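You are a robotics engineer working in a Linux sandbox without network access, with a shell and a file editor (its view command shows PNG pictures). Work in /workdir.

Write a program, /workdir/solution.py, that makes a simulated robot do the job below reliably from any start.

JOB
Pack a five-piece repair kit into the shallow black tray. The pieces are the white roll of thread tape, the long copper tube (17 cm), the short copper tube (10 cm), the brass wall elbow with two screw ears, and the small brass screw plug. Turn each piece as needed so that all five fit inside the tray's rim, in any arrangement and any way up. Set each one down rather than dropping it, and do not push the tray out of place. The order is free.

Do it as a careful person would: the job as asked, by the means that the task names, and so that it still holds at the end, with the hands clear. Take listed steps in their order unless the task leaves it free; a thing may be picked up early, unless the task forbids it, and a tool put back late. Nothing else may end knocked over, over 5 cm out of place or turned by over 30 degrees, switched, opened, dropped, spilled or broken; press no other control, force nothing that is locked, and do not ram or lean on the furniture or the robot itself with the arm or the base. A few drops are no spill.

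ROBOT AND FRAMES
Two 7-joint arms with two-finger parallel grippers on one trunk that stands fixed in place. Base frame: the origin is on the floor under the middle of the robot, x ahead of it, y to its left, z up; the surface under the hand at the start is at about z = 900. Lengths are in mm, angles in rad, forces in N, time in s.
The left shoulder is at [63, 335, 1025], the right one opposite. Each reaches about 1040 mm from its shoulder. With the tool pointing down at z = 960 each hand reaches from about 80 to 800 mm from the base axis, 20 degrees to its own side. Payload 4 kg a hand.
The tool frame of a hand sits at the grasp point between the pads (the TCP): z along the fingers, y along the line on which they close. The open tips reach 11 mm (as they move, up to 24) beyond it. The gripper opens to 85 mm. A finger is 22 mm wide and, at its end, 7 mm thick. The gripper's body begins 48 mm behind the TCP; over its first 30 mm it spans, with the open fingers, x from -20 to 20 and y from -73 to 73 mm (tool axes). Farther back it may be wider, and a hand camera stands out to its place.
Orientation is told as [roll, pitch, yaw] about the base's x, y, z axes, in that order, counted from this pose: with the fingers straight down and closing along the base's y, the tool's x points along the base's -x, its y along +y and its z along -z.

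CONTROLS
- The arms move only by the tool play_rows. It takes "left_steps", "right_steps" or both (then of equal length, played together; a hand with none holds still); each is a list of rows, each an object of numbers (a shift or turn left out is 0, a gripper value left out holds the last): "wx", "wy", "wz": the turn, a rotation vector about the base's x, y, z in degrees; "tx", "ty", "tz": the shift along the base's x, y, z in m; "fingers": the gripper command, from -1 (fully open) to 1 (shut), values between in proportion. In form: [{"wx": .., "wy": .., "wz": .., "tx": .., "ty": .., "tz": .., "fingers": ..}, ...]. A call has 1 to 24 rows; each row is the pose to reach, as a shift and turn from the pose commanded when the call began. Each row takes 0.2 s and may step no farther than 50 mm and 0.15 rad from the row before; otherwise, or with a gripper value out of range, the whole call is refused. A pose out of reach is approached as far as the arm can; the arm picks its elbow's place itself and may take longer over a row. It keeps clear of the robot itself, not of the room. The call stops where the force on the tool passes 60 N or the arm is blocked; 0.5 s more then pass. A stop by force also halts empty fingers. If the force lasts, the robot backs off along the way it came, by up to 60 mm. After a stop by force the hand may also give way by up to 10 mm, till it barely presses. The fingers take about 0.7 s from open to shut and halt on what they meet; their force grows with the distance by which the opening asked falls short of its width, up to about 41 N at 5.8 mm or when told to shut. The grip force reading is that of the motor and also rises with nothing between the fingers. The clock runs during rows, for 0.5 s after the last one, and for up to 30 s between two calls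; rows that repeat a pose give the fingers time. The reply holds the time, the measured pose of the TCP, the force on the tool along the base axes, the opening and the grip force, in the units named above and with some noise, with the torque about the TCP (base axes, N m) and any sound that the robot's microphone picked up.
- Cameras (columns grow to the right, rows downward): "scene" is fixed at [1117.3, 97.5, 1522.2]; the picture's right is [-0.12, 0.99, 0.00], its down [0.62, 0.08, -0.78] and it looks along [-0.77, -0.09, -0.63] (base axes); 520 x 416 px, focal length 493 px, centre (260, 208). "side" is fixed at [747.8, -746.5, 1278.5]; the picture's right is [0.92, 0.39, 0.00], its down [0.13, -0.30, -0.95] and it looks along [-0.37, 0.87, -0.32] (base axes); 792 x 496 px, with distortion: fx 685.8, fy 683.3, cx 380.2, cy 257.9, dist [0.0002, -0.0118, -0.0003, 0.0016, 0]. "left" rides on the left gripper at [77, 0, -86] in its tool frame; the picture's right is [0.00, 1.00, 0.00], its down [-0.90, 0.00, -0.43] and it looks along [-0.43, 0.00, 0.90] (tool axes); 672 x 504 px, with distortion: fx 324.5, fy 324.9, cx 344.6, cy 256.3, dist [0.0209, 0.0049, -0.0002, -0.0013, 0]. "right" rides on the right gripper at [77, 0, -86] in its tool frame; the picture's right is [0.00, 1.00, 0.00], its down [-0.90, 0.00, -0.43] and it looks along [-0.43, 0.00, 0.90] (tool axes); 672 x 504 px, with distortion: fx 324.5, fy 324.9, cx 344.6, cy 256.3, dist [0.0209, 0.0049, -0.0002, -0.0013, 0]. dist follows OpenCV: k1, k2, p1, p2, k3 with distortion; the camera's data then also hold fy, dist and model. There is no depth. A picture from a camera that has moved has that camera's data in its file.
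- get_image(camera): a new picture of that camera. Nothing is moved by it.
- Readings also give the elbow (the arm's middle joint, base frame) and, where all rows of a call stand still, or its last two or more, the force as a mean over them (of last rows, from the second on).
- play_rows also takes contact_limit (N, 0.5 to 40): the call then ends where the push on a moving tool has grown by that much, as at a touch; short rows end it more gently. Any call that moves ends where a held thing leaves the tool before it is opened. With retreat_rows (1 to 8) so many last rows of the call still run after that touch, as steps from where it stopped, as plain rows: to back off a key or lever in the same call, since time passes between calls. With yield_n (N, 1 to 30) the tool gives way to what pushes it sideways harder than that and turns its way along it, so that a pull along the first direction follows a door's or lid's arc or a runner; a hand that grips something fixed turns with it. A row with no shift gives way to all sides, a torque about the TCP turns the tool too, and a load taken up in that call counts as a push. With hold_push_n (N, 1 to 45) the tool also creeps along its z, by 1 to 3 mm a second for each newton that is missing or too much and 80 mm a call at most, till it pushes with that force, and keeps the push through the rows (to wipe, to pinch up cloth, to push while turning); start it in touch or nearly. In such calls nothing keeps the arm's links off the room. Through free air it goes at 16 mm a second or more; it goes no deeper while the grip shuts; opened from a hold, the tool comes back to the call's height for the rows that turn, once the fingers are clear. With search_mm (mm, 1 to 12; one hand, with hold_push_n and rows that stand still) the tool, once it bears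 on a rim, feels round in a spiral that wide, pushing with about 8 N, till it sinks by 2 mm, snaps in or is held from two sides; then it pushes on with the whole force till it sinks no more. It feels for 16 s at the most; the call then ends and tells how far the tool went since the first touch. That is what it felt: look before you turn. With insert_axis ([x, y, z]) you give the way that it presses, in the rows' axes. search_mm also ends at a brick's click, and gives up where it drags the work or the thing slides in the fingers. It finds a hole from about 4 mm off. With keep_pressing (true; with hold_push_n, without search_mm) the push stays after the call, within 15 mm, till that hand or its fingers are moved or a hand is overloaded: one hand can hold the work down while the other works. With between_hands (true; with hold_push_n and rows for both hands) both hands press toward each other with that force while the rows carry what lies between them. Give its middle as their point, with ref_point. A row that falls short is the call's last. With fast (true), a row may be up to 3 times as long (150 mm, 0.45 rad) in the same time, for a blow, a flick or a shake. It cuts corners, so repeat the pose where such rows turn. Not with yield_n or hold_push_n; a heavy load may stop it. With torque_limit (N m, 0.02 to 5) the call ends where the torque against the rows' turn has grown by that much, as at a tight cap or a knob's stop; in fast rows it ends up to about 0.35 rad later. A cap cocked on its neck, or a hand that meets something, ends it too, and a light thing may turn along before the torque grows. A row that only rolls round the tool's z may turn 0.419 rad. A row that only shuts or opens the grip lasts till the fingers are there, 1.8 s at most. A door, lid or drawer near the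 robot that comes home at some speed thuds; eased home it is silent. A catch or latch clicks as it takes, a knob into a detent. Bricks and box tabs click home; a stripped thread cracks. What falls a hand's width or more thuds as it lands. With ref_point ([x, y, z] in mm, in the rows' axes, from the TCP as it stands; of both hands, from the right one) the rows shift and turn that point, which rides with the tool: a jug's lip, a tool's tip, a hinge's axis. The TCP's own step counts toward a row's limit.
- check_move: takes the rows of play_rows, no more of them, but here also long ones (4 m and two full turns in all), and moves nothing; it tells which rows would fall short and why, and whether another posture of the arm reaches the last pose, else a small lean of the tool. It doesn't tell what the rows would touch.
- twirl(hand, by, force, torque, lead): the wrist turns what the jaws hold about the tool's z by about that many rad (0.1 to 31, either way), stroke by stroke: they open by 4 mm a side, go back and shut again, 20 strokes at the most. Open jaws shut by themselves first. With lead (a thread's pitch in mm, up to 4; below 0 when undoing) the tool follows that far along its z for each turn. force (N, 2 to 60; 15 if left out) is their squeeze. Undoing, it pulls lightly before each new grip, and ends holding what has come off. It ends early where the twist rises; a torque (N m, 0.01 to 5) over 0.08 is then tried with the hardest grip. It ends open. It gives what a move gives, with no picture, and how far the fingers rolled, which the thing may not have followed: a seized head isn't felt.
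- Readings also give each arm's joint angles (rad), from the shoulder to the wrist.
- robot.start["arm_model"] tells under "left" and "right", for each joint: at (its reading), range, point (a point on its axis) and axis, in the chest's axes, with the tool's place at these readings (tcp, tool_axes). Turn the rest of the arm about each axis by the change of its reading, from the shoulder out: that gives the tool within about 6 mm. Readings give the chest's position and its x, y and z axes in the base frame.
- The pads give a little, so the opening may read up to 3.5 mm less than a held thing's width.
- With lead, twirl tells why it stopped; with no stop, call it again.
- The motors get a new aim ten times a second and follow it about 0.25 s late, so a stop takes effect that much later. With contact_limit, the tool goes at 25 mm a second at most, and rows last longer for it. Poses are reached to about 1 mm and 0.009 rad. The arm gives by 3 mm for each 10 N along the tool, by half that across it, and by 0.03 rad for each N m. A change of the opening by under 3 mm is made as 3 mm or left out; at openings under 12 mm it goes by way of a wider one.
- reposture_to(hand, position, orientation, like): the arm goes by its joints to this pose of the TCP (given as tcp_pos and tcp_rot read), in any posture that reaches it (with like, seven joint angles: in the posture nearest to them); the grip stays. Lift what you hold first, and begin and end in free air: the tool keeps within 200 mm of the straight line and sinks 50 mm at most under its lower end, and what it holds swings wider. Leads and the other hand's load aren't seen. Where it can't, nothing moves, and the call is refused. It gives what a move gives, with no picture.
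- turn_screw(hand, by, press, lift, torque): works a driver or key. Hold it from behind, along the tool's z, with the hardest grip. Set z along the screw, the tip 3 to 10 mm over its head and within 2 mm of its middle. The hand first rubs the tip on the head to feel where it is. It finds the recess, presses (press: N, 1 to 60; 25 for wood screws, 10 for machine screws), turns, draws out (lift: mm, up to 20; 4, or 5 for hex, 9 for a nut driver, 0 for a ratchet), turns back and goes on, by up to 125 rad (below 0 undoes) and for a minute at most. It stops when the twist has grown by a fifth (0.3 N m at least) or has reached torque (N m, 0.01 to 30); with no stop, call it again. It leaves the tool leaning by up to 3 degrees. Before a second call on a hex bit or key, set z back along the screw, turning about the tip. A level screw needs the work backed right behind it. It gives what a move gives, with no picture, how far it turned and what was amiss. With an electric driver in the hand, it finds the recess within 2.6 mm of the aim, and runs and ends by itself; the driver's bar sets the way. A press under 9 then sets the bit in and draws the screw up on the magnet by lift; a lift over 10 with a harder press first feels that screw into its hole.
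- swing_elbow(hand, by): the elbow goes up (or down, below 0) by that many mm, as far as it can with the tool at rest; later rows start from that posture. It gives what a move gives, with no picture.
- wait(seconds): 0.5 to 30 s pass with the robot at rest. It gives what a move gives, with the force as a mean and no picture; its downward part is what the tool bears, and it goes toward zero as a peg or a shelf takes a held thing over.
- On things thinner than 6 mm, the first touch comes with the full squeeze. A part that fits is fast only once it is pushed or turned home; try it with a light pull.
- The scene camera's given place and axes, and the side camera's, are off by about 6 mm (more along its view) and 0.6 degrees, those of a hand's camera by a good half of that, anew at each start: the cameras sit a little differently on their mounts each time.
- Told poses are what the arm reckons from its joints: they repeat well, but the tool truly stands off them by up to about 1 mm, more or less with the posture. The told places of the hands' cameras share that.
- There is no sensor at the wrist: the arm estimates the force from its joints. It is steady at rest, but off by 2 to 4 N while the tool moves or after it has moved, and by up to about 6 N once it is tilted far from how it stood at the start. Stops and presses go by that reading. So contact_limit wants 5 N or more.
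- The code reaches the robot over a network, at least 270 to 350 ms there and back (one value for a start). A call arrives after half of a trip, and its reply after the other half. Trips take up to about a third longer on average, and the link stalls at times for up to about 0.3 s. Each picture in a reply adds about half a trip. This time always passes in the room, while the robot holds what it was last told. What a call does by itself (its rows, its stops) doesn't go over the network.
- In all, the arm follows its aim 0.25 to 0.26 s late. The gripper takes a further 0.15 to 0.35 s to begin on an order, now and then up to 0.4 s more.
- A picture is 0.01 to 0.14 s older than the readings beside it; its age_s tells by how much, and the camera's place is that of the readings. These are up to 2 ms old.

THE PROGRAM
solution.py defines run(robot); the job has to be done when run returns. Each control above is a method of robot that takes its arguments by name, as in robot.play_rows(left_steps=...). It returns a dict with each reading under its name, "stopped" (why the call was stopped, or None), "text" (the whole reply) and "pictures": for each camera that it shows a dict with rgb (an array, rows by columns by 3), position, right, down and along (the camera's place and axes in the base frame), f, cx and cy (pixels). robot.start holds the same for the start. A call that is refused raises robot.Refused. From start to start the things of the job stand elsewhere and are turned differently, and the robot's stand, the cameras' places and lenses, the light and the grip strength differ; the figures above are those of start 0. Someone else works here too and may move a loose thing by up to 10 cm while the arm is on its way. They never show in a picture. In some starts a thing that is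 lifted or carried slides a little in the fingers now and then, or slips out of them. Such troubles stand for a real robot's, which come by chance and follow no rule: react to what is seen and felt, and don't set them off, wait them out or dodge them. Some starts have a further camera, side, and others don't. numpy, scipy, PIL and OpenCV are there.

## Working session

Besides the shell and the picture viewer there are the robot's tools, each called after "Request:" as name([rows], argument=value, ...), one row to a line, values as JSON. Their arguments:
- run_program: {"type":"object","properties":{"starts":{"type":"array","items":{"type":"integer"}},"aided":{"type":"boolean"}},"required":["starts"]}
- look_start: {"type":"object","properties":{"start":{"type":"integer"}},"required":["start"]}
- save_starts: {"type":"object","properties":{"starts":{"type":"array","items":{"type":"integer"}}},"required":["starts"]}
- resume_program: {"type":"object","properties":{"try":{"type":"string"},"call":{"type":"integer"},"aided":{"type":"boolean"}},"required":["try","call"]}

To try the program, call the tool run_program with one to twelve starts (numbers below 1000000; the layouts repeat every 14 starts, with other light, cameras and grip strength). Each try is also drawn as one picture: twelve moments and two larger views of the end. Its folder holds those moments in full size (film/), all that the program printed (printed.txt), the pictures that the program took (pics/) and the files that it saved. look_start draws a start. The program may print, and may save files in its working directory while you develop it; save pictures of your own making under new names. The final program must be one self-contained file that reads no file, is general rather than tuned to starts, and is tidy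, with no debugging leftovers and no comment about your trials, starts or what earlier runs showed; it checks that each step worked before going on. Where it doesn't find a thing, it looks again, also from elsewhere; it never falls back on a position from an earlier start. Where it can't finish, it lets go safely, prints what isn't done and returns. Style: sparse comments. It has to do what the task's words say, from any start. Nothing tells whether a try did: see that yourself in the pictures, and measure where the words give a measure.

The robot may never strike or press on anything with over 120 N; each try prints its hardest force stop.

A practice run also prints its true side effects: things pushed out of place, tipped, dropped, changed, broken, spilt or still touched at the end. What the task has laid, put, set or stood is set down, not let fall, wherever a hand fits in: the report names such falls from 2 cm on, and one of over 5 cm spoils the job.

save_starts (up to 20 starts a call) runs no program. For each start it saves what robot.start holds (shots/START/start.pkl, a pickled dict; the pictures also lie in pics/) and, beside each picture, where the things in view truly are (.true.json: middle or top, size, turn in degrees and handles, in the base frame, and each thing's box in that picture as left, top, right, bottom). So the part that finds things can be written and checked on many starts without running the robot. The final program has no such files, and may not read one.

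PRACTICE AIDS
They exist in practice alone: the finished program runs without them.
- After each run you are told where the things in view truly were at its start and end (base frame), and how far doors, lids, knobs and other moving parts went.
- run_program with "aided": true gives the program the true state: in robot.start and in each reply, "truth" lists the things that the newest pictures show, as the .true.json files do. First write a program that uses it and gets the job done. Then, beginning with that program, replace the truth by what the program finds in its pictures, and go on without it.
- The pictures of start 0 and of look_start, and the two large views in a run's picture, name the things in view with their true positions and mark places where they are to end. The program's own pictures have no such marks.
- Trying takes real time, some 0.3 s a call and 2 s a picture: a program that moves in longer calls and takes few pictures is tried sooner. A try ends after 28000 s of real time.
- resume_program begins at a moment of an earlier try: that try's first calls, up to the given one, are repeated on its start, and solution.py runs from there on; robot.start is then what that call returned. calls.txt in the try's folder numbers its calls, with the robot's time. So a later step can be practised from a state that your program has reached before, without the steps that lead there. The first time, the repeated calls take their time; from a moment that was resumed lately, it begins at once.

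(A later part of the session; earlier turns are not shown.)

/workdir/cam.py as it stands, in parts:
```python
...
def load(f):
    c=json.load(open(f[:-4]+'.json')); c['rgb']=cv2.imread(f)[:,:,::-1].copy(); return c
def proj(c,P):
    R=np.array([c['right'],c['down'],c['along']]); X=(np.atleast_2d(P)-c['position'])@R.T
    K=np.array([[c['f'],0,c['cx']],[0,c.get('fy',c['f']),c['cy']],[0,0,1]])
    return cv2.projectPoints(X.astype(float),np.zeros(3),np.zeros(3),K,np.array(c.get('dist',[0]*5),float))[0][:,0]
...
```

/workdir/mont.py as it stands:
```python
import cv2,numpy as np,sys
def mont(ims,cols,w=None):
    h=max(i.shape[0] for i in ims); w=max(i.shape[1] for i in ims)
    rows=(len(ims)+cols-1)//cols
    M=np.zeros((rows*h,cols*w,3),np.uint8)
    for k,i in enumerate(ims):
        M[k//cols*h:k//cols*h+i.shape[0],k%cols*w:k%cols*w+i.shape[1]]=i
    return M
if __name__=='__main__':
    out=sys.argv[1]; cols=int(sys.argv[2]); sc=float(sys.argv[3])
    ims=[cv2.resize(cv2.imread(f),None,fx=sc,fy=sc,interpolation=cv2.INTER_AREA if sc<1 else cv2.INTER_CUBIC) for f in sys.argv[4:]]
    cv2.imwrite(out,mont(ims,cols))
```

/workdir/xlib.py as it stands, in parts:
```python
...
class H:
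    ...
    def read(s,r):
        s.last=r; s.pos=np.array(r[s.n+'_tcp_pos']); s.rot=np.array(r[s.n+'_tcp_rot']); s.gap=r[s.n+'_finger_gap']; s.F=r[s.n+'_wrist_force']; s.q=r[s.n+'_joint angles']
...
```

Request:
run_program(starts=[0,1,3,6], aided=true)

```text
start 0: the program ran to its end; ended at 32 s after 20 calls; force stops 0; side effects: none; picture: runs/005_start0/film.png
truly, at the start (base frame, mm): roll of thread tape middle [571.0, -41.0, 907.0], turned 173.0 degrees; tube tray top [400.0, -178.0, 904.0], turned -86.0 degrees; long copper tube middle [389.0, 95.0, 908.0], turned 77.0 degrees; short copper tube middle [579.0, 223.0, 908.0], turned -168.0 degrees; hex brass wall elbow middle [552.0, 158.0, 916.0], turned -172.0 degrees; brass test plug middle [753.0, -146.0, 913.0], turned 65.0 degrees; tube tray middle [400.0, -178.0, 911.0], turned -86.0 degrees; sanding block middle [430.0, -430.0, 915.0], turned -85.0 degrees; hand cup brush middle [545.0, -443.0, 912.0], turned 82.0 degrees; new copper end cap middle [650.0, -181.0, 911.0], turned 110.0 degrees; new copper end cap middle [658.0, -159.0, 911.0], turned 60.0 degrees; new copper end cap middle [670.0, -196.0, 911.0], turned -90.0 degrees; tin of end caps middle [670.0, -175.0, 925.0], turned -90.0 degrees; new copper end cap middle [670.0, -175.0, 911.0], turned 160.0 degrees; new copper end cap middle [682.0, -159.0, 911.0], turned 10.0 degrees; scale power key middle [685.0, 70.0, 947.0], slid to -0.0 (shut 0.0, open 2.0)
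truly, at the end (base frame, mm): roll of thread tape middle [571.0, -41.0, 907.0], turned 173.0 degrees; tube tray top [400.0, -178.0, 904.0], turned -86.0 degrees; long copper tube middle [389.0, 95.0, 908.0], turned 77.0 degrees; short copper tube middle [579.0, 223.0, 908.0], turned -168.0 degrees; hex brass wall elbow middle [552.0, 158.0, 916.0], turned -172.0 degrees; brass test plug middle [753.0, -146.0, 913.0], turned 65.0 degrees; tube tray middle [400.0, -178.0, 911.0], turned -86.0 degrees; sanding block middle [430.0, -430.0, 915.0], turned -85.0 degrees; hand cup brush middle [545.0, -443.0, 912.0], turned 82.0 degrees; new copper end cap middle [650.0, -181.0, 911.0], turned 110.0 degrees; new copper end cap middle [658.0, -159.0, 911.0], turned 60.0 degrees; new copper end cap middle [670.0, -196.0, 911.0], turned -90.0 degrees; tin of end caps middle [670.0, -175.0, 925.0], turned -90.0 degrees; new copper end cap middle [670.0, -175.0, 911.0], turned 160.0 degrees; copper coupling middle [675.0, 356.0, 909.0], turned -90.0 degrees; copper coupling middle [651.0, 412.0, 909.0], turned -67.0 degrees
truly, parts that move: scale power key slides from 0 (shut) to 2 (open) mm: -0 at the start, -0 to -0 on the way, -0 at the end; tare key slides from 0 (shut) to 2 (open) mm: -0 at the start, -0 to -0 on the way, -0 at the end; sample key slides from 0 (shut) to 2 (open) mm: -0 at the start, -0 to -0 on the way, -0 at the end; brusher spindle brush turns from 0 (shut) to 360 (open) degrees: 0 at the start, 0 to 0 on the way, 0 at the end; brusher switch turns from -11 (shut) to 11 (open) degrees: -11 at the start, -11 to -11 on the way, -11 at the end

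start 1: the program ran to its end; ended at 28 s after 20 calls; force stops 0; side effects: none; picture: runs/005_start1/film.png
truly, at the start (base frame, mm): roll of thread tape middle [499.0, -33.0, 907.0], turned 22.0 degrees; tube tray top [525.0, -199.0, 904.0], turned 89.0 degrees; long copper tube middle [438.0, 202.0, 908.0], turned 123.0 degrees; short copper tube middle [491.0, 403.0, 908.0], turned -36.0 degrees; hex brass wall elbow middle [391.0, -12.0, 916.0], turned -92.0 degrees; brass test plug middle [375.0, -264.0, 913.0], turned 53.0 degrees; sanding block middle [430.0, -380.0, 915.0], turned -85.0 degrees; tube tray middle [525.0, -199.0, 911.0], turned 89.0 degrees; hand cup brush middle [545.0, -393.0, 912.0], turned 82.0 degrees; new copper end cap middle [650.0, -131.0, 911.0], turned 110.0 degrees; new copper end cap middle [670.0, -146.0, 911.0], turned -90.0 degrees; scale power key middle [685.0, 120.0, 947.0], slid to -0.0 (shut 0.0, open 2.0); tin of end caps middle [670.0, -125.0, 925.0], turned -90.0 degrees; new copper end cap middle [658.0, -109.0, 911.0], turned 60.0 degrees; tare key middle [685.0, 75.0, 947.0], slid to -0.0 (shut 0.0, open 2.0); new copper end cap middle [670.0, -125.0, 911.0], turned 160.0 degrees
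truly, at the end (base frame, mm): roll of thread tape middle [499.0, -33.0, 907.0], turned 22.0 degrees; tube tray top [525.0, -199.0, 904.0], turned 89.0 degrees; long copper tube middle [438.0, 202.0, 908.0], turned 123.0 degrees; short copper tube middle [491.0, 403.0, 908.0], turned -36.0 degrees; hex brass wall elbow middle [391.0, -12.0, 916.0], turned -92.0 degrees; brass test plug middle [375.0, -264.0, 913.0], turned 53.0 degrees; sanding block middle [430.0, -380.0, 915.0], turned -85.0 degrees; tube tray middle [525.0, -199.0, 911.0], turned 89.0 degrees; hand cup brush middle [545.0, -393.0, 912.0], turned 82.0 degrees; new copper end cap middle [650.0, -131.0, 911.0], turned 110.0 degrees; scale power key middle [685.0, 120.0, 947.0], slid to -0.0 (shut 0.0, open 2.0); new copper end cap middle [670.0, -146.0, 911.0], turned -90.0 degrees; tin of end caps middle [670.0, -125.0, 925.0], turned -90.0 degrees; new copper end cap middle [658.0, -109.0, 911.0], turned 60.0 degrees; new copper end cap middle [670.0, -125.0, 911.0], turned 160.0 degrees; brusher spindle brush middle [771.0, -310.0, 1025.0], turned to 0.0 degrees (shut 0.0, open 360.0)
truly, parts that move: scale power key slides from 0 (shut) to 2 (open) mm: -0 at the start, -0 to -0 on the way, -0 at the end; tare key slides from 0 (shut) to 2 (open) mm: -0 at the start, -0 to -0 on the way, -0 at the end; vice jaw slides from 0 (shut) to 80 (open) mm: 0 at the start, 0 to 0 on the way, 0 at the end; sample key slides from 0 (shut) to 2 (open) mm: -0 at the start, -0 to -0 on the way, -0 at the end; brusher spindle brush turns from 0 (shut) to 360 (open) degrees: 0 at the start, 0 to 0 on the way, 0 at the end; brusher switch turns from -11 (shut) to 11 (open) degrees: -11 at the start, -11 to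 -11 on the way, -11 at the end

start 3: the program ran to its end; ended at 32 s after 20 calls; force stops 0; side effects: none; picture: runs/005_start3/film.png
truly, at the start (base frame, mm): roll of thread tape middle [514.0, 65.0, 907.0], turned 15.0 degrees; tube tray top [439.0, -129.0, 904.0], turned -69.0 degrees; long copper tube middle [437.0, 85.0, 908.0], turned 83.0 degrees; short copper tube middle [534.0, 369.0, 908.0], turned -170.0 degrees; hex brass wall elbow middle [539.0, 186.0, 916.0], turned -83.0 degrees; brass test plug middle [660.0, -445.0, 913.0], turned -128.0 degrees; tube tray middle [439.0, -129.0, 911.0], turned -69.0 degrees; sanding block middle [430.0, -380.0, 915.0], turned -85.0 degrees; scale power key middle [685.0, 120.0, 947.0], slid to -0.0 (shut 0.0, open 2.0); tare key middle [685.0, 75.0, 947.0], slid to -0.0 (shut 0.0, open 2.0); hand cup brush middle [545.0, -393.0, 912.0], turned 82.0 degrees; new copper end cap middle [651.0, -131.0, 911.0], turned 110.0 degrees; sample key middle [685.0, 28.0, 947.0], slid to -0.0 (shut 0.0, open 2.0); new copper end cap middle [670.0, -146.0, 911.0], turned -90.0 degrees; tin of end caps middle [670.0, -125.0, 925.0], turned -90.0 degrees; new copper end cap middle [670.0, -125.0, 911.0], turned 160.0 degrees
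truly, at the end (base frame, mm): roll of thread tape middle [514.0, 65.0, 907.0], turned 15.0 degrees; tube tray top [439.0, -129.0, 904.0], turned -69.0 degrees; long copper tube middle [437.0, 85.0, 908.0], turned 83.0 degrees; short copper tube middle [534.0, 369.0, 908.0], turned -170.0 degrees; hex brass wall elbow middle [539.0, 186.0, 916.0], turned -83.0 degrees; brass test plug middle [660.0, -445.0, 913.0], turned -128.0 degrees; sanding block middle [430.0, -380.0, 915.0], turned -85.0 degrees; tube tray middle [439.0, -129.0, 911.0], turned -69.0 degrees; hand cup brush middle [545.0, -393.0, 912.0], turned 82.0 degrees; new copper end cap middle [651.0, -131.0, 911.0], turned 110.0 degrees; scale power key middle [685.0, 120.0, 947.0], slid to -0.0 (shut 0.0, open 2.0); new copper end cap middle [670.0, -146.0, 911.0], turned -90.0 degrees; tin of end caps middle [670.0, -125.0, 925.0], turned -90.0 degrees; new copper end cap middle [658.0, -108.0, 911.0], turned 60.0 degrees; new copper end cap middle [670.0, -125.0, 911.0], turned 160.0 degrees; brusher spindle brush middle [772.0, -310.0, 1025.0], turned to 0.0 degrees (shut 0.0, open 360.0)
truly, parts that move: scale power key slides from 0 (shut) to 2 (open) mm: -0 at the start, -0 to -0 on the way, -0 at the end; tare key slides from 0 (shut) to 2 (open) mm: -0 at the start, -0 to -0 on the way, -0 at the end; sample key slides from 0 (shut) to 2 (open) mm: -0 at the start, -0 to -0 on the way, -0 at the end; vice jaw slides from 0 (shut) to 80 (open) mm: 0 at the start, 0 to 0 on the way, 0 at the end; brusher spindle brush turns from 0 (shut) to 360 (open) degrees: 0 at the start, 0 to 0 on the way, 0 at the end; brusher switch turns from -11 (shut) to 11 (open) degrees: -11 at the start, -11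 to -11 on the way, -11 at the end

start 6: the program ran to its end; ended at 33 s after 20 calls; force stops 0; side effects: none; picture: runs/005_start6/film.png
truly, at the start (base frame, mm): roll of thread tape middle [623.0, 69.0, 907.0], turned -105.0 degrees; tube tray top [499.0, -138.0, 904.0], turned -140.0 degrees; long copper tube middle [496.0, 75.0, 908.0], turned -106.0 degrees; short copper tube middle [436.0, 463.0, 908.0], turned 76.0 degrees; hex brass wall elbow middle [578.0, 184.0, 916.0], turned 89.0 degrees; brass test plug middle [864.0, -157.0, 913.0], turned 56.0 degrees; tube tray middle [499.0, -138.0, 911.0], turned -140.0 degrees; sanding block middle [480.0, -380.0, 915.0], turned -85.0 degrees; tin of end caps middle [720.0, -125.0, 925.0], turned -90.0 degrees; new copper end cap middle [732.0, -109.0, 911.0], turned 10.0 degrees; new copper end cap middle [739.0, -131.0, 911.0], turned -40.0 degrees; hand cup brush middle [595.0, -393.0, 912.0], turned 82.0 degrees; sample key middle [735.0, 28.0, 947.0], slid to -0.0 (shut 0.0, open 2.0); scale power key middle [735.0, 120.0, 947.0], slid to -0.0 (shut 0.0, open 2.0); tare key middle [735.0, 75.0, 947.0], slid to -0.0 (shut 0.0, open 2.0); brusher spindle brush middle [821.0, -310.0, 1025.0], turned to 0.0 degrees (shut 0.0, open 360.0)
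truly, at the end (base frame, mm): roll of thread tape middle [623.0, 69.0, 907.0], turned -105.0 degrees; tube tray top [499.0, -138.0, 904.0], turned -140.0 degrees; long copper tube middle [496.0, 75.0, 908.0], turned -106.0 degrees; short copper tube middle [436.0, 463.0, 908.0], turned 76.0 degrees; hex brass wall elbow middle [578.0, 184.0, 916.0], turned 89.0 degrees; brass test plug middle [864.0, -157.0, 913.0], turned 56.0 degrees; sanding block middle [480.0, -380.0, 915.0], turned -85.0 degrees; tube tray middle [499.0, -138.0, 911.0], turned -140.0 degrees; hand cup brush middle [595.0, -393.0, 912.0], turned 82.0 degrees; scale power key middle [735.0, 120.0, 947.0], slid to -0.0 (shut 0.0, open 2.0); new copper end cap middle [708.0, -109.0, 911.0], turned 60.0 degrees; tin of end caps middle [720.0, -125.0, 925.0], turned -90.0 degrees; batch card middle [610.0, -520.0, 900.0], turned 0.0 degrees; new copper end cap middle [720.0, -125.0, 911.0], turned 160.0 degrees; copper coupling middle [725.0, 406.0, 909.0], turned -90.0 degrees; tare key middle [735.0, 75.0, 947.0], slid to -0.0 (shut 0.0, open 2.0)
truly, parts that move: sample key slides from 0 (shut) to 2 (open) mm: -0 at the start, -0 to -0 on the way, -0 at the end; scale power key slides from 0 (shut) to 2 (open) mm: -0 at the start, -0 to -0 on the way, -0 at the end; tare key slides from 0 (shut) to 2 (open) mm: -0 at the start, -0 to -0 on the way, -0 at the end; brusher spindle brush turns from 0 (shut) to 360 (open) degrees: 0 at the start, 0 to 0 on the way, 0 at the end; vice jaw slides from 0 (shut) to 80 (open) mm: 0 at the start, 0 to 0 on the way, 0 at the end; vice screw bar turns from 0 (shut) to 200 (open) degrees: 0 at the start, 0 to 0 on the way, 0 at the end; brusher switch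 turns from -11 (shut) to 11 (open) degrees: -11 at the start, -11 to -11 on the way, -11 at the end
```

```bash
ls /workdir/runs
```

```text
002_start2
003_start2
004_start2
005_start0
005_start1
005_start3
005_start6
```

```bash
cd /workdir; cat runs/005*/printed.txt; python3 mont.py pics/m1.png 4 0.6 runs/005_start6/pics/*_left.png runs/005_start6/pics/*_right.png
```

```text
(no output)
```

View /workdir/pics/m1.png

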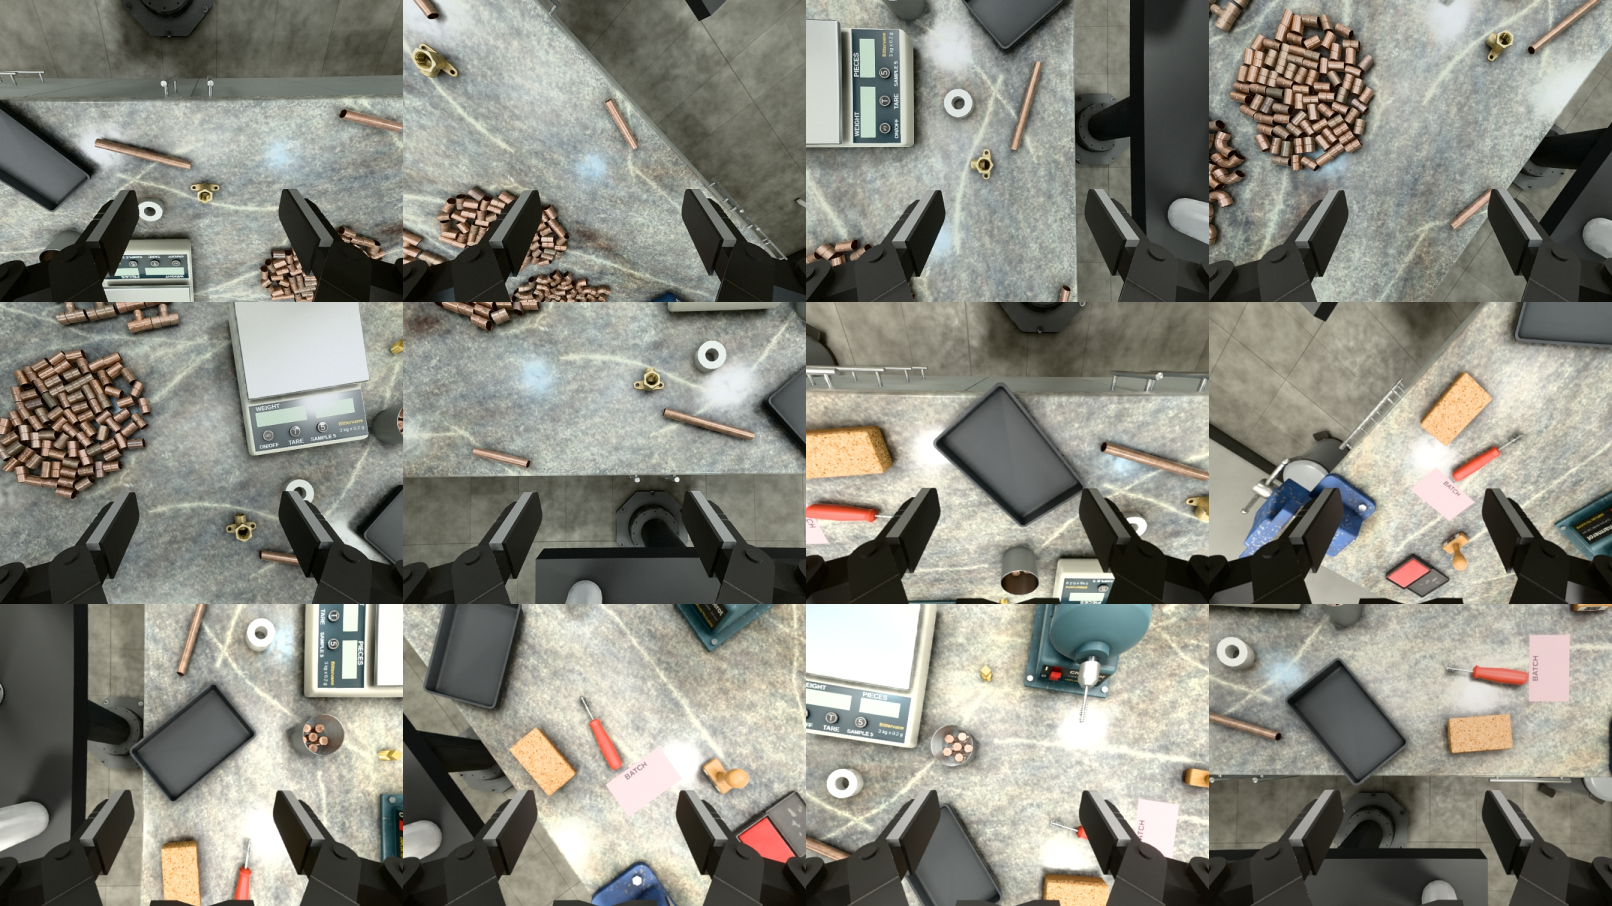

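```bash
mkdir -p /workdir/src; cd /workdir; cat > src/a_head.py <<'E'
"""Pack the five pieces of the repair kit into the black tray.

Lengths are in mm, angles in rad. Poses of things are 4 x 4 matrices in the base frame.
"""
import itertools
from dataclasses import dataclass

import cv2
import numpy as np
from scipy.optimize import least_squares, minimize
from scipy.spatial import ConvexHull
from scipy.spatial.transform import Rotation

NOMINAL_BENCH = 900.0
TOOL_DOWN = np.diag([-1.0, 1.0, -1.0])


# ---------------------------------------------------------------- geometry

def frame(position=(0, 0, 0), rotvec=(0, 0, 0)):
    pose = np.eye(4)
    pose[:3, :3] = cv2.Rodrigues(np.array(rotvec, float))[0]
    pose[:3, 3] = position
    return pose


def flat_frame(x, y, z, yaw):
    return frame((x, y, z), (0, 0, yaw))


def tool_frame(aim):
    """The tool's pose for (x, y, z, yaw, pitch); pitch leans the fingers to the camera's side."""
    pose = flat_frame(*aim[:4]) @ frame(rotvec=(0, aim[4], 0))
    pose[:3, :3] = pose[:3, :3] @ TOOL_DOWN
    return pose


def moved(pose, points):
    return points @ pose[:3, :3].T + pose[:3, 3]


def heading(vector):
    return np.arctan2(vector[1], vector[0])


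def wrapped(angle, period=2 * np.pi):
    return (angle + period / 2) % period - period / 2


def box(xs, ys, zs):
    return np.array(list(itertools.product(xs, ys, zs)), float)


def ring(radius, z, sides=24, phase=0.0):
    angles = phase + np.arange(sides) * 2 * np.pi / sides
    return np.c_[radius * np.cos(angles), radius * np.sin(angles), np.full(sides, z)]


def prism(radius, z0, z1, sides=24, phase=0.0):
    return np.r_[ring(radius, z0, sides, phase), ring(radius, z1, sides, phase)]


def skin(parts, spacing):
    """Points spread over the surfaces of convex parts."""
    points = []
    for part in parts:
        for a, b, c in part[ConvexHull(part).simplices]:
            n = int(np.linalg.norm([b - a, c - a, c - b], axis=1).max() / spacing) + 1
            i, j = np.triu_indices(n + 1)
            points.append(a + np.outer(i, b - a) / n + np.outer(j - i, c - a) / n)
    points = np.concatenate(points)
    return points[np.unique(np.round(points / spacing * 1.5), axis=0, return_index=True)[1]]


def tip_depth(gap):
    """How far the fingertips reach beyond the TCP."""
    return np.sqrt(57.5 ** 2 - (gap / 2 - 5.5) ** 2) - 33.0


def finger_parts(gap):
    y, tip = gap / 2, tip_depth(gap)
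    parts = [box((-11, 11), (y, y + 7), (tip - 38, tip)),
             box((-11, 11), (y, y + 13), (tip - 44, tip - 6)),
             np.r_[box((-14, 14), (y, y + 13), [tip - 39]), box((-14, 14), (y, y + 32), [tip - 47])],
             np.r_[box((-19, 19), (y, y + 32), [tip - 47]), box((-20, 20), (2, 66 + y / 6), (-80, -98))]]
    return parts + [part * (1, -1, 1) for part in parts] + [box((-20, 20), (-38, 38), (-100, -49))]


WRIST_PARTS = [prism(40, -330, -98, 12), box((-56, -35), (-19, 19), (-126, -84)),
               box((35, 102), (-16, 16), (-126, -80)), box((30, 80), (-50, 50), (-180, -124))]
E
cat > src/b_view.py <<'E'


# ---------------------------------------------------------------- pictures

class Grid:
    """A level raster; its rows run along x and its columns along y."""

    def __init__(self, low, high, cell):
        self.low, self.cell = np.array(low, float), cell
        self.shape = tuple(np.ceil((np.array(high) - self.low) / cell).astype(int))

    def to_world(self, cells):
        return self.low + np.asarray(cells) * self.cell

    def to_cells(self, points):
        return (points[..., :2] - self.low) / self.cell


WORK_AREA = ((160, -800), (1100, 800))


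class View:
    """A hand camera's picture, freed of distortion. mount is that camera's shared correction."""

    def __init__(self, picture, tool, gap, mount):
        self.tool, self.gap, self.mount = tool, gap, mount
        self.told = np.eye(4)
        self.told[:3] = np.array([picture[k] for k in ('right', 'down', 'along', 'position')]).T
        self.lens = np.array([[picture['f'], 0, picture['cx']],
                              [0, picture.get('fy', picture['f']), picture['cy']], [0, 0, 1]])
        dist = np.array(picture.get('dist', np.zeros(5)), float)
        self.shape = picture['rgb'].shape[:2]
        maps = cv2.initUndistortRectifyMap(self.lens, dist, None, self.lens, self.shape[::-1], cv2.CV_32FC1)
        self.rgb = cv2.remap(picture['rgb'], *maps, cv2.INTER_CUBIC, borderMode=cv2.BORDER_REPLICATE)
        self.gray = cv2.cvtColor(self.rgb, cv2.COLOR_RGB2GRAY).astype(np.float32)
        self.place(hand_margin=14)

    def place(self, hand_margin=3):
        """Take over the mount's correction and mask the fingers."""
        self.pose = self.told @ frame(self.mount[:3], self.mount[3:])
        self.matrix = self.lens @ np.linalg.inv(self.pose)[:3]
        hand = self.silhouette([moved(self.tool, part) for part in finger_parts(self.gap)])
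        self.clear = cv2.dilate(hand, disc(hand_margin)) == 0
        self.clear[:4] = self.clear[-4:] = self.clear[:, :4] = self.clear[:, -4:] = False

    def project(self, points):
        pixels = moved(self.matrix, points)
        return pixels[:, :2] / np.maximum(pixels[:, 2:], 10.0)

    def rays(self, pixels):
        return np.c_[pixels, np.ones(len(pixels))] @ np.linalg.inv(self.lens).T

    def on_level(self, pixels, z):
        return hit_level(self.pose, self.rays(np.atleast_2d(pixels)), z)

    def silhouette(self, parts):
        mask = np.zeros(self.shape, np.uint8)
        for part in parts:
            fill_hull(mask, self.project(part), 1)
        return mask

    def from_above(self, image, grid, z, border=0):
        """The image as it falls on the level z."""
        cells = np.array([[0, grid.cell, grid.low[0]], [grid.cell, 0, grid.low[1]], [0, 0, z], [0, 0, 1]])
        return cv2.warpPerspective(image, self.matrix @ cells, grid.shape[::-1], borderValue=border,
                                   flags=cv2.INTER_LINEAR | cv2.WARP_INVERSE_MAP)

    def covers(self, grid, z, mask=None):
        mask = self.clear if mask is None else mask
        return self.from_above(mask.astype(np.uint8), grid, z) > 0

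    def texture(self, grid, z):
        """Fine detail on the level z, and where that is in sight."""
        image = self.from_above(cv2.GaussianBlur(self.gray, (0, 0), 0.7), grid, z)
        detail = cv2.GaussianBlur(image, (0, 0), 0.7) - cv2.GaussianBlur(image, (0, 0), 2.5)
        return detail, cv2.erode(self.covers(grid, z).astype(np.uint8), disc(4)) > 0


def disc(radius):
    return cv2.getStructuringElement(cv2.MORPH_ELLIPSE, (2 * radius + 1, 2 * radius + 1))


def fill_hull(image, pixels, value):
    corners = np.round(np.clip(pixels, -20000, 20000) * 16).astype(np.int32)
    cv2.fillConvexPoly(image, cv2.convexHull(corners), value, shift=4)


def hit_level(camera, rays, z):
    rays = rays @ camera[:3, :3].T
    return camera[:3, 3] + rays * ((z - camera[2, 3]) / rays[:, 2:])


def match_texture(a, b, reach, half=14):
    """Cells of two (detail, in sight) rasters that show the same spots."""
    both = cv2.erode((a[1] & b[1]).astype(np.uint8), np.ones((2 * half + 1,) * 2), borderValue=0)
    edge = half + reach
    both[:edge] = both[-edge - 1:] = both[:, :edge] = both[:, -edge - 1:] = 0
    found = []
    for r, c in np.argwhere(both[::20, ::20]) * 20:
        fit = cv2.matchTemplate(b[0][r - edge:r + edge + 1, c - edge:c + edge + 1],
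                                a[0][r - half:r + half + 1, c - half:c + half + 1], cv2.TM_CCOEFF_NORMED)
        i, j = np.unravel_index(fit.argmax(), fit.shape)
        if fit[i, j] < 0.6 or not (0 < i < 2 * reach and 0 < j < 2 * reach):
            continue
        slope = np.array([fit[i + 1, j] - fit[i - 1, j], fit[i, j + 1] - fit[i, j - 1]]) / 2
        twist = (fit[i + 1, j + 1] + fit[i - 1, j - 1] - fit[i + 1, j - 1] - fit[i - 1, j + 1]) / 4
        curve = np.array([[2 * fit[i, j] - fit[i + 1, j] - fit[i - 1, j], -twist],
                          [-twist, 2 * fit[i, j] - fit[i, j + 1] - fit[i, j - 1]]])
        if np.linalg.eigvalsh(curve)[0] > 0.08:
            found.append([(r, c), (r + i - reach, c + j - reach) + np.linalg.solve(curve, slope)])
    return np.array(found).reshape(-1, 2, 2)


def calibrate(views, mounts):
    """Correct the cameras' mounts until all views agree on the bench. Returns its height."""
    grid = Grid(*WORK_AREA, 1.25)
    slot = [next(6 * k for k, mount in enumerate(mounts) if mount is view.mount) for view in views]
    spread = np.r_[np.tile([4, 4, 4, 0.008, 0.008, 0.008], len(mounts)), 3]
    fix = np.zeros(len(spread))
    for reach, tolerance in ((16, 1.5), (4, 0.5)):
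        bench = NOMINAL_BENCH + fix[-1]
        textures = [view.texture(grid, bench) for view in views]
        pairs = []
        for i, j in itertools.combinations(range(len(views)), 2):
            spots = grid.to_world(match_texture(textures[i], textures[j], reach))
            if len(spots) >= 8:
                pairs.append([(k, views[k].rays(views[k].project(np.c_[xy, np.full(len(xy), bench)])))
                              for k, xy in ((i, spots[:, 0]), (j, spots[:, 1]))])

        def misfit(x):
            poses = [view.told @ frame(x[s:s + 3], x[s + 3:s + 6]) for view, s in zip(views, slot)]
            gaps = [np.subtract(*[hit_level(poses[k], rays, NOMINAL_BENCH + x[-1])[:, :2] for k, rays in pair])
                    for pair in pairs]
            return np.concatenate([gap.ravel() for gap in gaps] + [x / spread] * 4)

        fix = least_squares(misfit, fix, loss='cauchy', f_scale=tolerance, x_scale=spread).x
        for k, mount in enumerate(mounts):
            mount[:] = fix[6 * k:6 * k + 6]
        for view in views:
            view.place()
    return NOMINAL_BENCH + fix[-1]
E
cat > off.py <<'E'
import glob,json,os,pickle,time,numpy as np,cv2,re
np.set_printoptions(suppress=True,precision=2,linewidth=170)
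import importlib.util
src=''.join(open(f).read() for f in sorted(glob.glob('/workdir/src/*.py')))
open('/workdir/sol.py','w').write(src)
import sol as S
from cam import load
from mont import mont
a=np.arcsin(0.4305); MOUNT=np.eye(4); MOUNT[:3]=np.array([[0,1,0],[-np.cos(a),0,-np.sin(a)],[-np.sin(a),0,np.cos(a)],[77,0,-86]]).T
def mkview(c,mount,gap=85):
    T=np.eye(4); T[:3]=np.array([c[k] for k in ('right','down','along','position')]).T
    return S.View(c,T@np.linalg.inv(MOUNT),gap,mount)
def survey(run,n=99):
    mounts={'left':np.zeros(6),'right':np.zeros(6)}; V=[]
    for f in sorted(glob.glob(run+'/pics/*.png')):
        h=f[:-4].split('_')[-1]
        if h in mounts and len(V)<n: V.append(mkview(load(f),mounts[h])); V[-1].name=os.path.basename(f)[:-4]
    return V,mounts
NAMES={'roll of thread tape':'tape','long copper tube':'long tube','short copper tube':'short tube','hex brass wall elbow':'elbow','brass test plug':'plug','tube tray':'tray'}
def truth(start):
    T={}
    for f in glob.glob(f'/workdir/shots/{start%14}/pics/*.true.json'):
        for t in json.load(open(f))['things']:
            if t['name'] in NAMES and 'centre' in t: T[NAMES[t['name']]]=np.r_[t['centre'],np.radians(t['yaw'])]
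    return T
E
cat > t1.py <<'E'
from off import *
for run in sorted(glob.glob('runs/005*')):
    V,m=survey(run); t=time.time(); b=S.calibrate(V,list(m.values())); print(run,round(b,2),[np.r_[x[:3],x[3:]*1000] for x in m.values()],round(time.time()-t,1))
    g=S.Grid(*S.WORK_AREA,1.25); T=[v.texture(g,b) for v in V]; r=[]
    for i in range(len(V)):
        for j in range(i):
            s=S.match_texture(T[i],T[j],4)
            if len(s)>8: r.append(np.r_[len(s),np.median(s[:,0]-s[:,1],0)*1.25])
    r=np.array(r); print(len(r),r[:,0].sum(),np.abs(r[:,1:]).mean(0),np.abs(r[:,1:]).max(0))
ims=[]
for v in V[:2]:
    im=v.rgb[:,:,::-1].copy(); im=(255*(im/255.)**.6).astype(np.uint8); cv2.drawContours(im,cv2.findContours(v.clear.astype(np.uint8),cv2.RETR_LIST,cv2.CHAIN_APPROX_NONE)[0],-1,(0,0,255),1); ims.append(im[250:])
cv2.imwrite('pics/m1.png',mont(ims,2))
E
python3 t1.py
```

```text
runs/005_start0 899.75 [array([-0.03, -2.45, -2.24, -2.62,  2.88,  3.38]), array([ 0.3 , -0.97, -4.06,  4.66, -2.81, -2.55])] 2.4
49 4426.0 [0.16 0.47] [0.5  1.72]
runs/005_start1 900.07 [array([ 3.56,  1.23, -1.95,  3.55, -4.12,  6.54]), array([-0.03,  0.68,  0.4 ,  6.67, -0.29,  0.39])] 2.5
50 4070.0 [0.12 0.45] [0.46 1.38]
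runs/005_start3 899.6 [array([ 0.02,  3.15, -0.52, -1.55, -0.84,  4.45]), array([-0.94, -2.01,  2.77,  4.47,  3.56,  4.27])] 2.5
49 4144.0 [0.12 0.33] [0.45 0.96]
runs/005_start6 900.84 [array([-0.16,  0.2 ,  3.18,  4.85, -2.38,  4.38]), array([ 1.22,  1.66,  3.14,  4.  ,  8.  , -5.72])] 2.4
46 3622.0 [0.49 1.35] [1.54 4.09]
```

View /workdir/pics/m1.png

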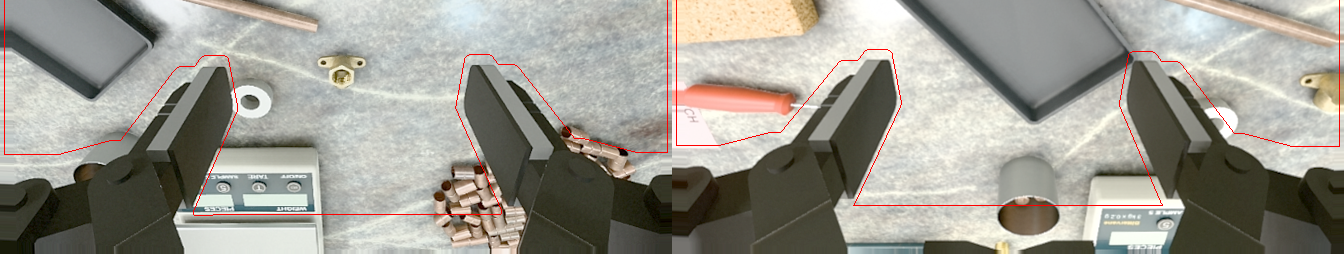

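```bash
cd /workdir; cat > t1.py <<'E'
from off import *
for run in ['runs/005_start6']:
    V,m=survey(run); b=S.calibrate(V,list(m.values()))
    g=S.Grid(*S.WORK_AREA,1.25); T=[v.texture(g,b) for v in V]; r=[]
    for i in range(len(V)):
        for j in range(i):
            s=S.match_texture(T[i],T[j],8)
            if len(s)>30: d=(s[:,0]-s[:,1])*1.25; print(V[i].name,V[j].name,len(s),np.median(d,0),np.median(np.abs(d-np.median(d,0)),0))
for run in sorted(glob.glob('runs/005*')):
  for h in ('left','right'):
    V,m=survey(run); V=[v for v in V if h in v.name]; b=S.calibrate(V,[m[h]]); x=m[h]
    T=[v.texture(g,b) for v in V]; r=[]
    for i in range(len(V)):
        for j in range(i):
            s=S.match_texture(T[i],T[j],4)
            if len(s)>8: r.append(np.r_[len(s),np.median(s[:,0]-s[:,1],0)*1.25])
    r=np.array(r); print(run,h,round(b,2),np.r_[x[:3],x[3:]*1000],np.abs(r[:,1:]).mean(0),np.abs(r[:,1:]).max(0))
E
python3 t1.py
```

```text
000_right 000_left 45 [ 1.13 -2.8 ] [0.29 0.21]
004_left 000_left 140 [-0.08 -0.17] [0.06 0.13]
005_right 000_right 36 [-0.41 -0.17] [0.19 0.09]
009_left 000_left 142 [-0.06 -0.08] [0.06 0.07]
009_left 000_right 47 [-1.2   2.73] [0.45 0.27]
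009_left 004_left 74 [-0.02  0.04] [0.04 0.06]
010_right 000_left 36 [ 1.01 -3.65] [0.2  0.13]
010_right 000_right 75 [-0.29 -0.58] [0.21 0.24]
010_right 005_right 36 [ 0.12 -0.04] [0.04 0.06]
010_right 009_left 59 [ 1.16 -3.82] [0.27 0.3 ]
014_left 000_left 144 [-0.07 -0.21] [0.06 0.09]
014_left 004_left 202 [0.02 0.12] [0.07 0.11]
014_left 009_left 85 [ 0.01 -0.07] [0.05 0.07]
015_right 000_right 43 [-0.33 -0.3 ] [0.16 0.13]
015_right 005_right 150 [0.16 0.06] [0.07 0.08]
015_right 010_right 40 [ 0.01 -0.02] [0.03 0.05]
019_left 000_left 97 [ 0.01 -1.02] [0.08 0.09]
019_left 004_left 93 [ 0.08 -0.95] [0.09 0.05]
019_left 009_left 92 [ 0.12 -0.98] [0.1  0.06]
019_left 014_left 162 [-1.67  3.55] [2.02 4.54]
020_right 000_right 38 [-0.36 -0.11] [0.07 0.1 ]
020_right 005_right 72 [0.19 0.13] [0.08 0.06]
020_right 010_right 84 [0.05 0.21] [0.1  0.07]
020_right 015_right 132 [ 0.16 -0.12] [0.1  0.22]
024_left 000_left 188 [-0.1   0.12] [0.09 0.11]
024_left 000_right 43 [-1.16  2.99] [0.39 0.27]
024_left 004_left 197 [-0.05  0.44] [0.05 0.21]
024_left 009_left 147 [-0.    0.19] [0.07 0.08]
024_left 010_right 52 [-1.06  4.07] [0.27 0.45]
024_left 014_left 203 [-0.08  0.31] [0.05 0.08]
024_left 019_left 93 [-0.13  1.3 ] [0.06 0.09]
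025_right 000_left 40 [ 1.06 -3.49] [0.21 0.25]
025_right 000_right 77 [-0.24 -0.37] [0.16 0.15]
025_right 005_right 119 [ 0.27 -0.06] [0.08 0.08]
025_right 009_left 46 [ 1.27 -3.55] [0.21 0.22]
025_right 010_right 118 [0.12 0.16] [0.08 0.1 ]
025_right 015_right 130 [ 0.11 -0.11] [0.08 0.15]
025_right 020_right 84 [ 0.13 -0.15] [0.05 0.05]
025_right 024_left 49 [ 1.12 -3.82] [0.33 0.49]
runs/005_start0 left 898.0 [-0.14 -2.76 -1.39 -2.4   2.31  3.15] [0.42 0.15] [1.11 0.35]
runs/005_start0 right 900.04 [ 0.32 -0.92 -4.6   4.71 -2.99 -2.46] [0.16 0.1 ] [0.3  0.32]
runs/005_start1 left 900.16 [ 3.6   1.21 -1.89  3.42 -4.18  6.54] [0.09 0.1 ] [0.28 0.25]
runs/005_start1 right 901.04 [-0.4   1.03  0.18  6.87  0.3  -0.11] [0.18 0.35] [0.42 0.76]
runs/005_start3 left 899.2 [-0.08  3.08  0.03 -1.53 -0.7   4.48] [0.08 0.09] [0.19 0.2 ]
runs/005_start3 right 900.99 [-0.97 -1.67  1.74  4.63  3.45  4.4 ] [0.17 0.06] [0.39 0.19]
runs/005_start6 left 900.87 [-0.06  0.23  3.26  4.87 -2.6   4.74] [0.11 0.42] [0.22 1.22]
runs/005_start6 right 901.04 [ 1.23  1.76  3.01  4.18  7.99 -5.23] [0.12 0.19] [0.21 0.61]
```

```bash
cd /workdir; python3 - <<'E'
s=open('src/b_view.py').read()
s=s.replace('''    """A hand camera's picture, freed of distortion. mount is that camera's shared correction."""

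    def __init__(self, picture, tool, gap, mount):
        self.tool, self.gap, self.mount = tool, gap, mount
''','''    """A hand camera's picture, freed of distortion.

    fix is shared by all views of one arm: the arm's offset (3), the camera's shift (3) and turn (3).
    slack is this view's own shift and turn.
    """

    def __init__(self, picture, tool, gap, fix):
        self.told_tool, self.gap, self.fix, self.slack = tool, gap, fix, np.zeros(6)
''')
s=s.replace('''        self.place(hand_margin=14)

    def place(self, hand_margin=3):
        """Take over the mount's correction and mask the fingers."""
        self.pose = self.told @ frame(self.mount[:3], self.mount[3:])
''','''        self.place()

    def corrected(self, fix, slack):
        tool = frame(fix[:3]) @ self.told_tool @ frame(slack[:3], slack[3:])
        return tool, tool @ np.linalg.inv(self.told_tool) @ self.told @ frame(fix[3:6], fix[6:])

    def place(self):
        """Take over the corrections and mask the fingers."""
        self.tool, self.pose = self.corrected(self.fix, self.slack)
''')
s=s.replace("disc(hand_margin)","disc(3)")
i=s.index('def calibrate')
s=s[:i]+'''def calibrate(views, fixes):
    """Correct the arms and cameras until all views agree on the bench. Returns its height."""
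    grid = Grid(*WORK_AREA, 1.25)
    arm_of = [next(k for k, fix in enumerate(fixes) if fix is view.fix) for view in views]
    spread = np.r_[np.tile([1.5, 1.5, 0.5, 3, 3, 3, 0.006, 0.006, 0.006], len(fixes)),
                   np.tile([0.4, 0.4, 0.4, 0.001, 0.001, 0.001], len(views)), 1.5]

    def unpack(x):
        x = x * spread
        return x[:9 * len(fixes)].reshape(-1, 9), x[9 * len(fixes):-1].reshape(-1, 6), NOMINAL_BENCH + x[-1]

    def misfit(x):
        fix, slack, level = unpack(x)
        ends = np.empty((len(rays), 2))
        for view, arm, own, rows in zip(views, arm_of, slack, rows_of):
            ends[rows] = hit_level(view.corrected(fix[arm], own)[1], rays[rows], level)[:, :2]
        gaps = (ends[::2] - ends[1::2]).ravel() / tolerance
        return np.r_[np.sign(gaps) * np.sqrt(np.log1p(gaps ** 2)), x]

    state, bench = np.zeros(len(spread)), NOMINAL_BENCH
    for reach, tolerance in ((16, 2.0), (4, 0.5)):
        textures = [view.texture(grid, bench) for view in views]
        rays, source = [], []
        for pair in itertools.combinations(range(len(views)), 2):
            spots = grid.to_world(match_texture(textures[pair[0]], textures[pair[1]], reach))
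            if len(spots) >= 8:
                spots = np.dstack([spots, np.full((len(spots), 2), bench)])[::len(spots) // 60 + 1]
                rays.append(np.hstack([views[k].rays(views[k].project(spots[:, n])) for n, k in enumerate(pair)]))
                source += pair * len(spots)
        if not rays:
            break
        rays = np.concatenate(rays).reshape(-1, 3)
        rows_of = [np.flatnonzero(np.array(source) == k) for k in range(len(views))]
        state = least_squares(misfit, state, max_nfev=15, ftol=1e-4).x
        fix, slack, bench = unpack(state)
        for shared, new in zip(fixes, fix):
            shared[:] = new
        for view, own in zip(views, slack):
            view.slack = own
            view.place()
    return bench
'''
open('src/b_view.py','w').write(s)
s=open('off.py').read().replace('np.zeros(6)','np.zeros(9)'); open('off.py','w').write(s)
E
cat > t1.py <<'E'
from off import *
for run in sorted(glob.glob('runs/005*')):
    V,m=survey(run); t=time.time(); b=S.calibrate(V,list(m.values())); print(run,round(b,2),*[np.r_[x[:6],x[6:]*1000] for x in m.values()],round(time.time()-t,1))
    g=S.Grid(*S.WORK_AREA,1.25); T=[v.texture(g,b) for v in V]; r=[]
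    for i in range(len(V)):
        for j in range(i):
            s=S.match_texture(T[i],T[j],4)
            if len(s)>8: r.append(np.r_[len(s),np.median(s[:,0]-s[:,1],0)*1.25])
    r=np.array(r); print(len(r),r[:,0].sum(),np.abs(r[:,1:]).mean(0),np.abs(r[:,1:]).max(0),'slack',np.array([v.slack for v in V]).std(0)*[1,1,1,1e3,1e3,1e3])
    pickle.dump((V,m,b),open(run+'/V.pkl','wb'))
E
python3 t1.py
```

```text
runs/005_start0 899.68 [ 0.12  0.4   0.04  0.45 -2.34 -2.35 -2.09  1.49  3.64] [-0.12 -0.4  -0.01  0.15 -0.92 -4.17  4.97 -2.5  -2.39] 3.0
49 4430.0 [0.01 0.01] [0.05 0.05] slack [0.11 0.11 0.15 0.63 0.33 0.37]
runs/005_start1 900.66 [ 0.02 -0.26  0.07  3.34  1.38 -2.12  3.46 -3.75  5.93] [-0.02  0.26 -0.14 -0.09  0.47  0.24  6.45 -0.23  1.23] 2.8
50 4029.0 [0.02 0.02] [0.14 0.09] slack [0.1  0.22 0.22 1.04 0.75 0.14]
runs/005_start3 900.44 [ 0.19 -0.39  0.12 -0.04  3.47 -0.91 -1.16 -0.66  5.02] [-0.19  0.39 -0.17 -0.96 -1.56  1.96  5.3   3.51  4.5 ] 2.8
49 4114.0 [0.02 0.02] [0.06 0.06] slack [0.09 0.09 0.12 0.44 0.4  0.22]
runs/005_start6 900.52 [ 0.54 -1.12  0.13 -0.27  0.3   2.59  5.6  -2.71  6.55] [-0.54  1.12 -0.19  1.16  1.68  3.46  4.45  7.99 -6.35] 2.7
48 3772.0 [0.02 0.01] [0.05 0.04] slack [0.2  0.18 0.15 0.7  0.67 0.3 ]
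```

```bash
cd /workdir; cat > t2.py <<'E'
from off import *
import itertools
def bare(views,g,b):
    T=[v.texture(g,b) for v in views]
    sm=lambda a: cv2.blur(a,(9,9))
    E=[np.sqrt(sm(t[0]**2))+0.05 for t in T]
    seen=[np.zeros(g.shape,bool) for v in views]
    for i,j in itertools.combinations(range(len(views)),2):
        both=T[i][1]&T[j][1]
        if both.sum()<500: continue
        ok=both&(sm(T[i][0]*T[j][0])>0.7*E[i]*E[j])
        ok=cv2.morphologyEx(ok.astype(np.uint8),cv2.MORPH_OPEN,S.disc(4))>0
        seen[i]|=ok; seen[j]|=ok
    return seen
ims=[]
for run in ['runs/005_start0','runs/005_start6']:
    V,m,b=pickle.load(open(run+'/V.pkl','rb')); g=S.Grid(*S.WORK_AREA,1.25); t=time.time()
    seen=bare(V,g,b); print(time.time()-t)
    seen=[cv2.morphologyEx(s.astype(np.uint8),cv2.MORPH_CLOSE,S.disc(2)) for s in seen]
    H=np.zeros(g.shape,np.float32)
    for h in list(range(0,60,5))+list(range(60,240,10)):
        free=np.zeros(g.shape,np.uint8)
        for v,s in zip(V,seen):
            C=v.pose[:3,3]; k=(C[2]-b)/(C[2]-b-h); c=g.to_cells(C)[::-1]
            free|=cv2.warpAffine(s,np.c_[np.eye(2)*k,c*(1-k)],g.shape[::-1],flags=cv2.INTER_NEAREST|cv2.WARP_INVERSE_MAP)
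        H[free==0]=h+5
    print(time.time()-t)
    ims.append(cv2.applyColorMap((np.sqrt(H/240)*255).astype(np.uint8),cv2.COLORMAP_TURBO))
cv2.imwrite('pics/m1.png',mont(ims,1))
E
python3 t2.py
```

```text
0.47478556632995605
0.7110311985015869
0.47147035598754883
0.7033796310424805/workdir/t2.py:6: RuntimeWarning: invalid value encountered in sqrt
  E=[np.sqrt(sm(t[0]**2))+0.05 for t in T]
```

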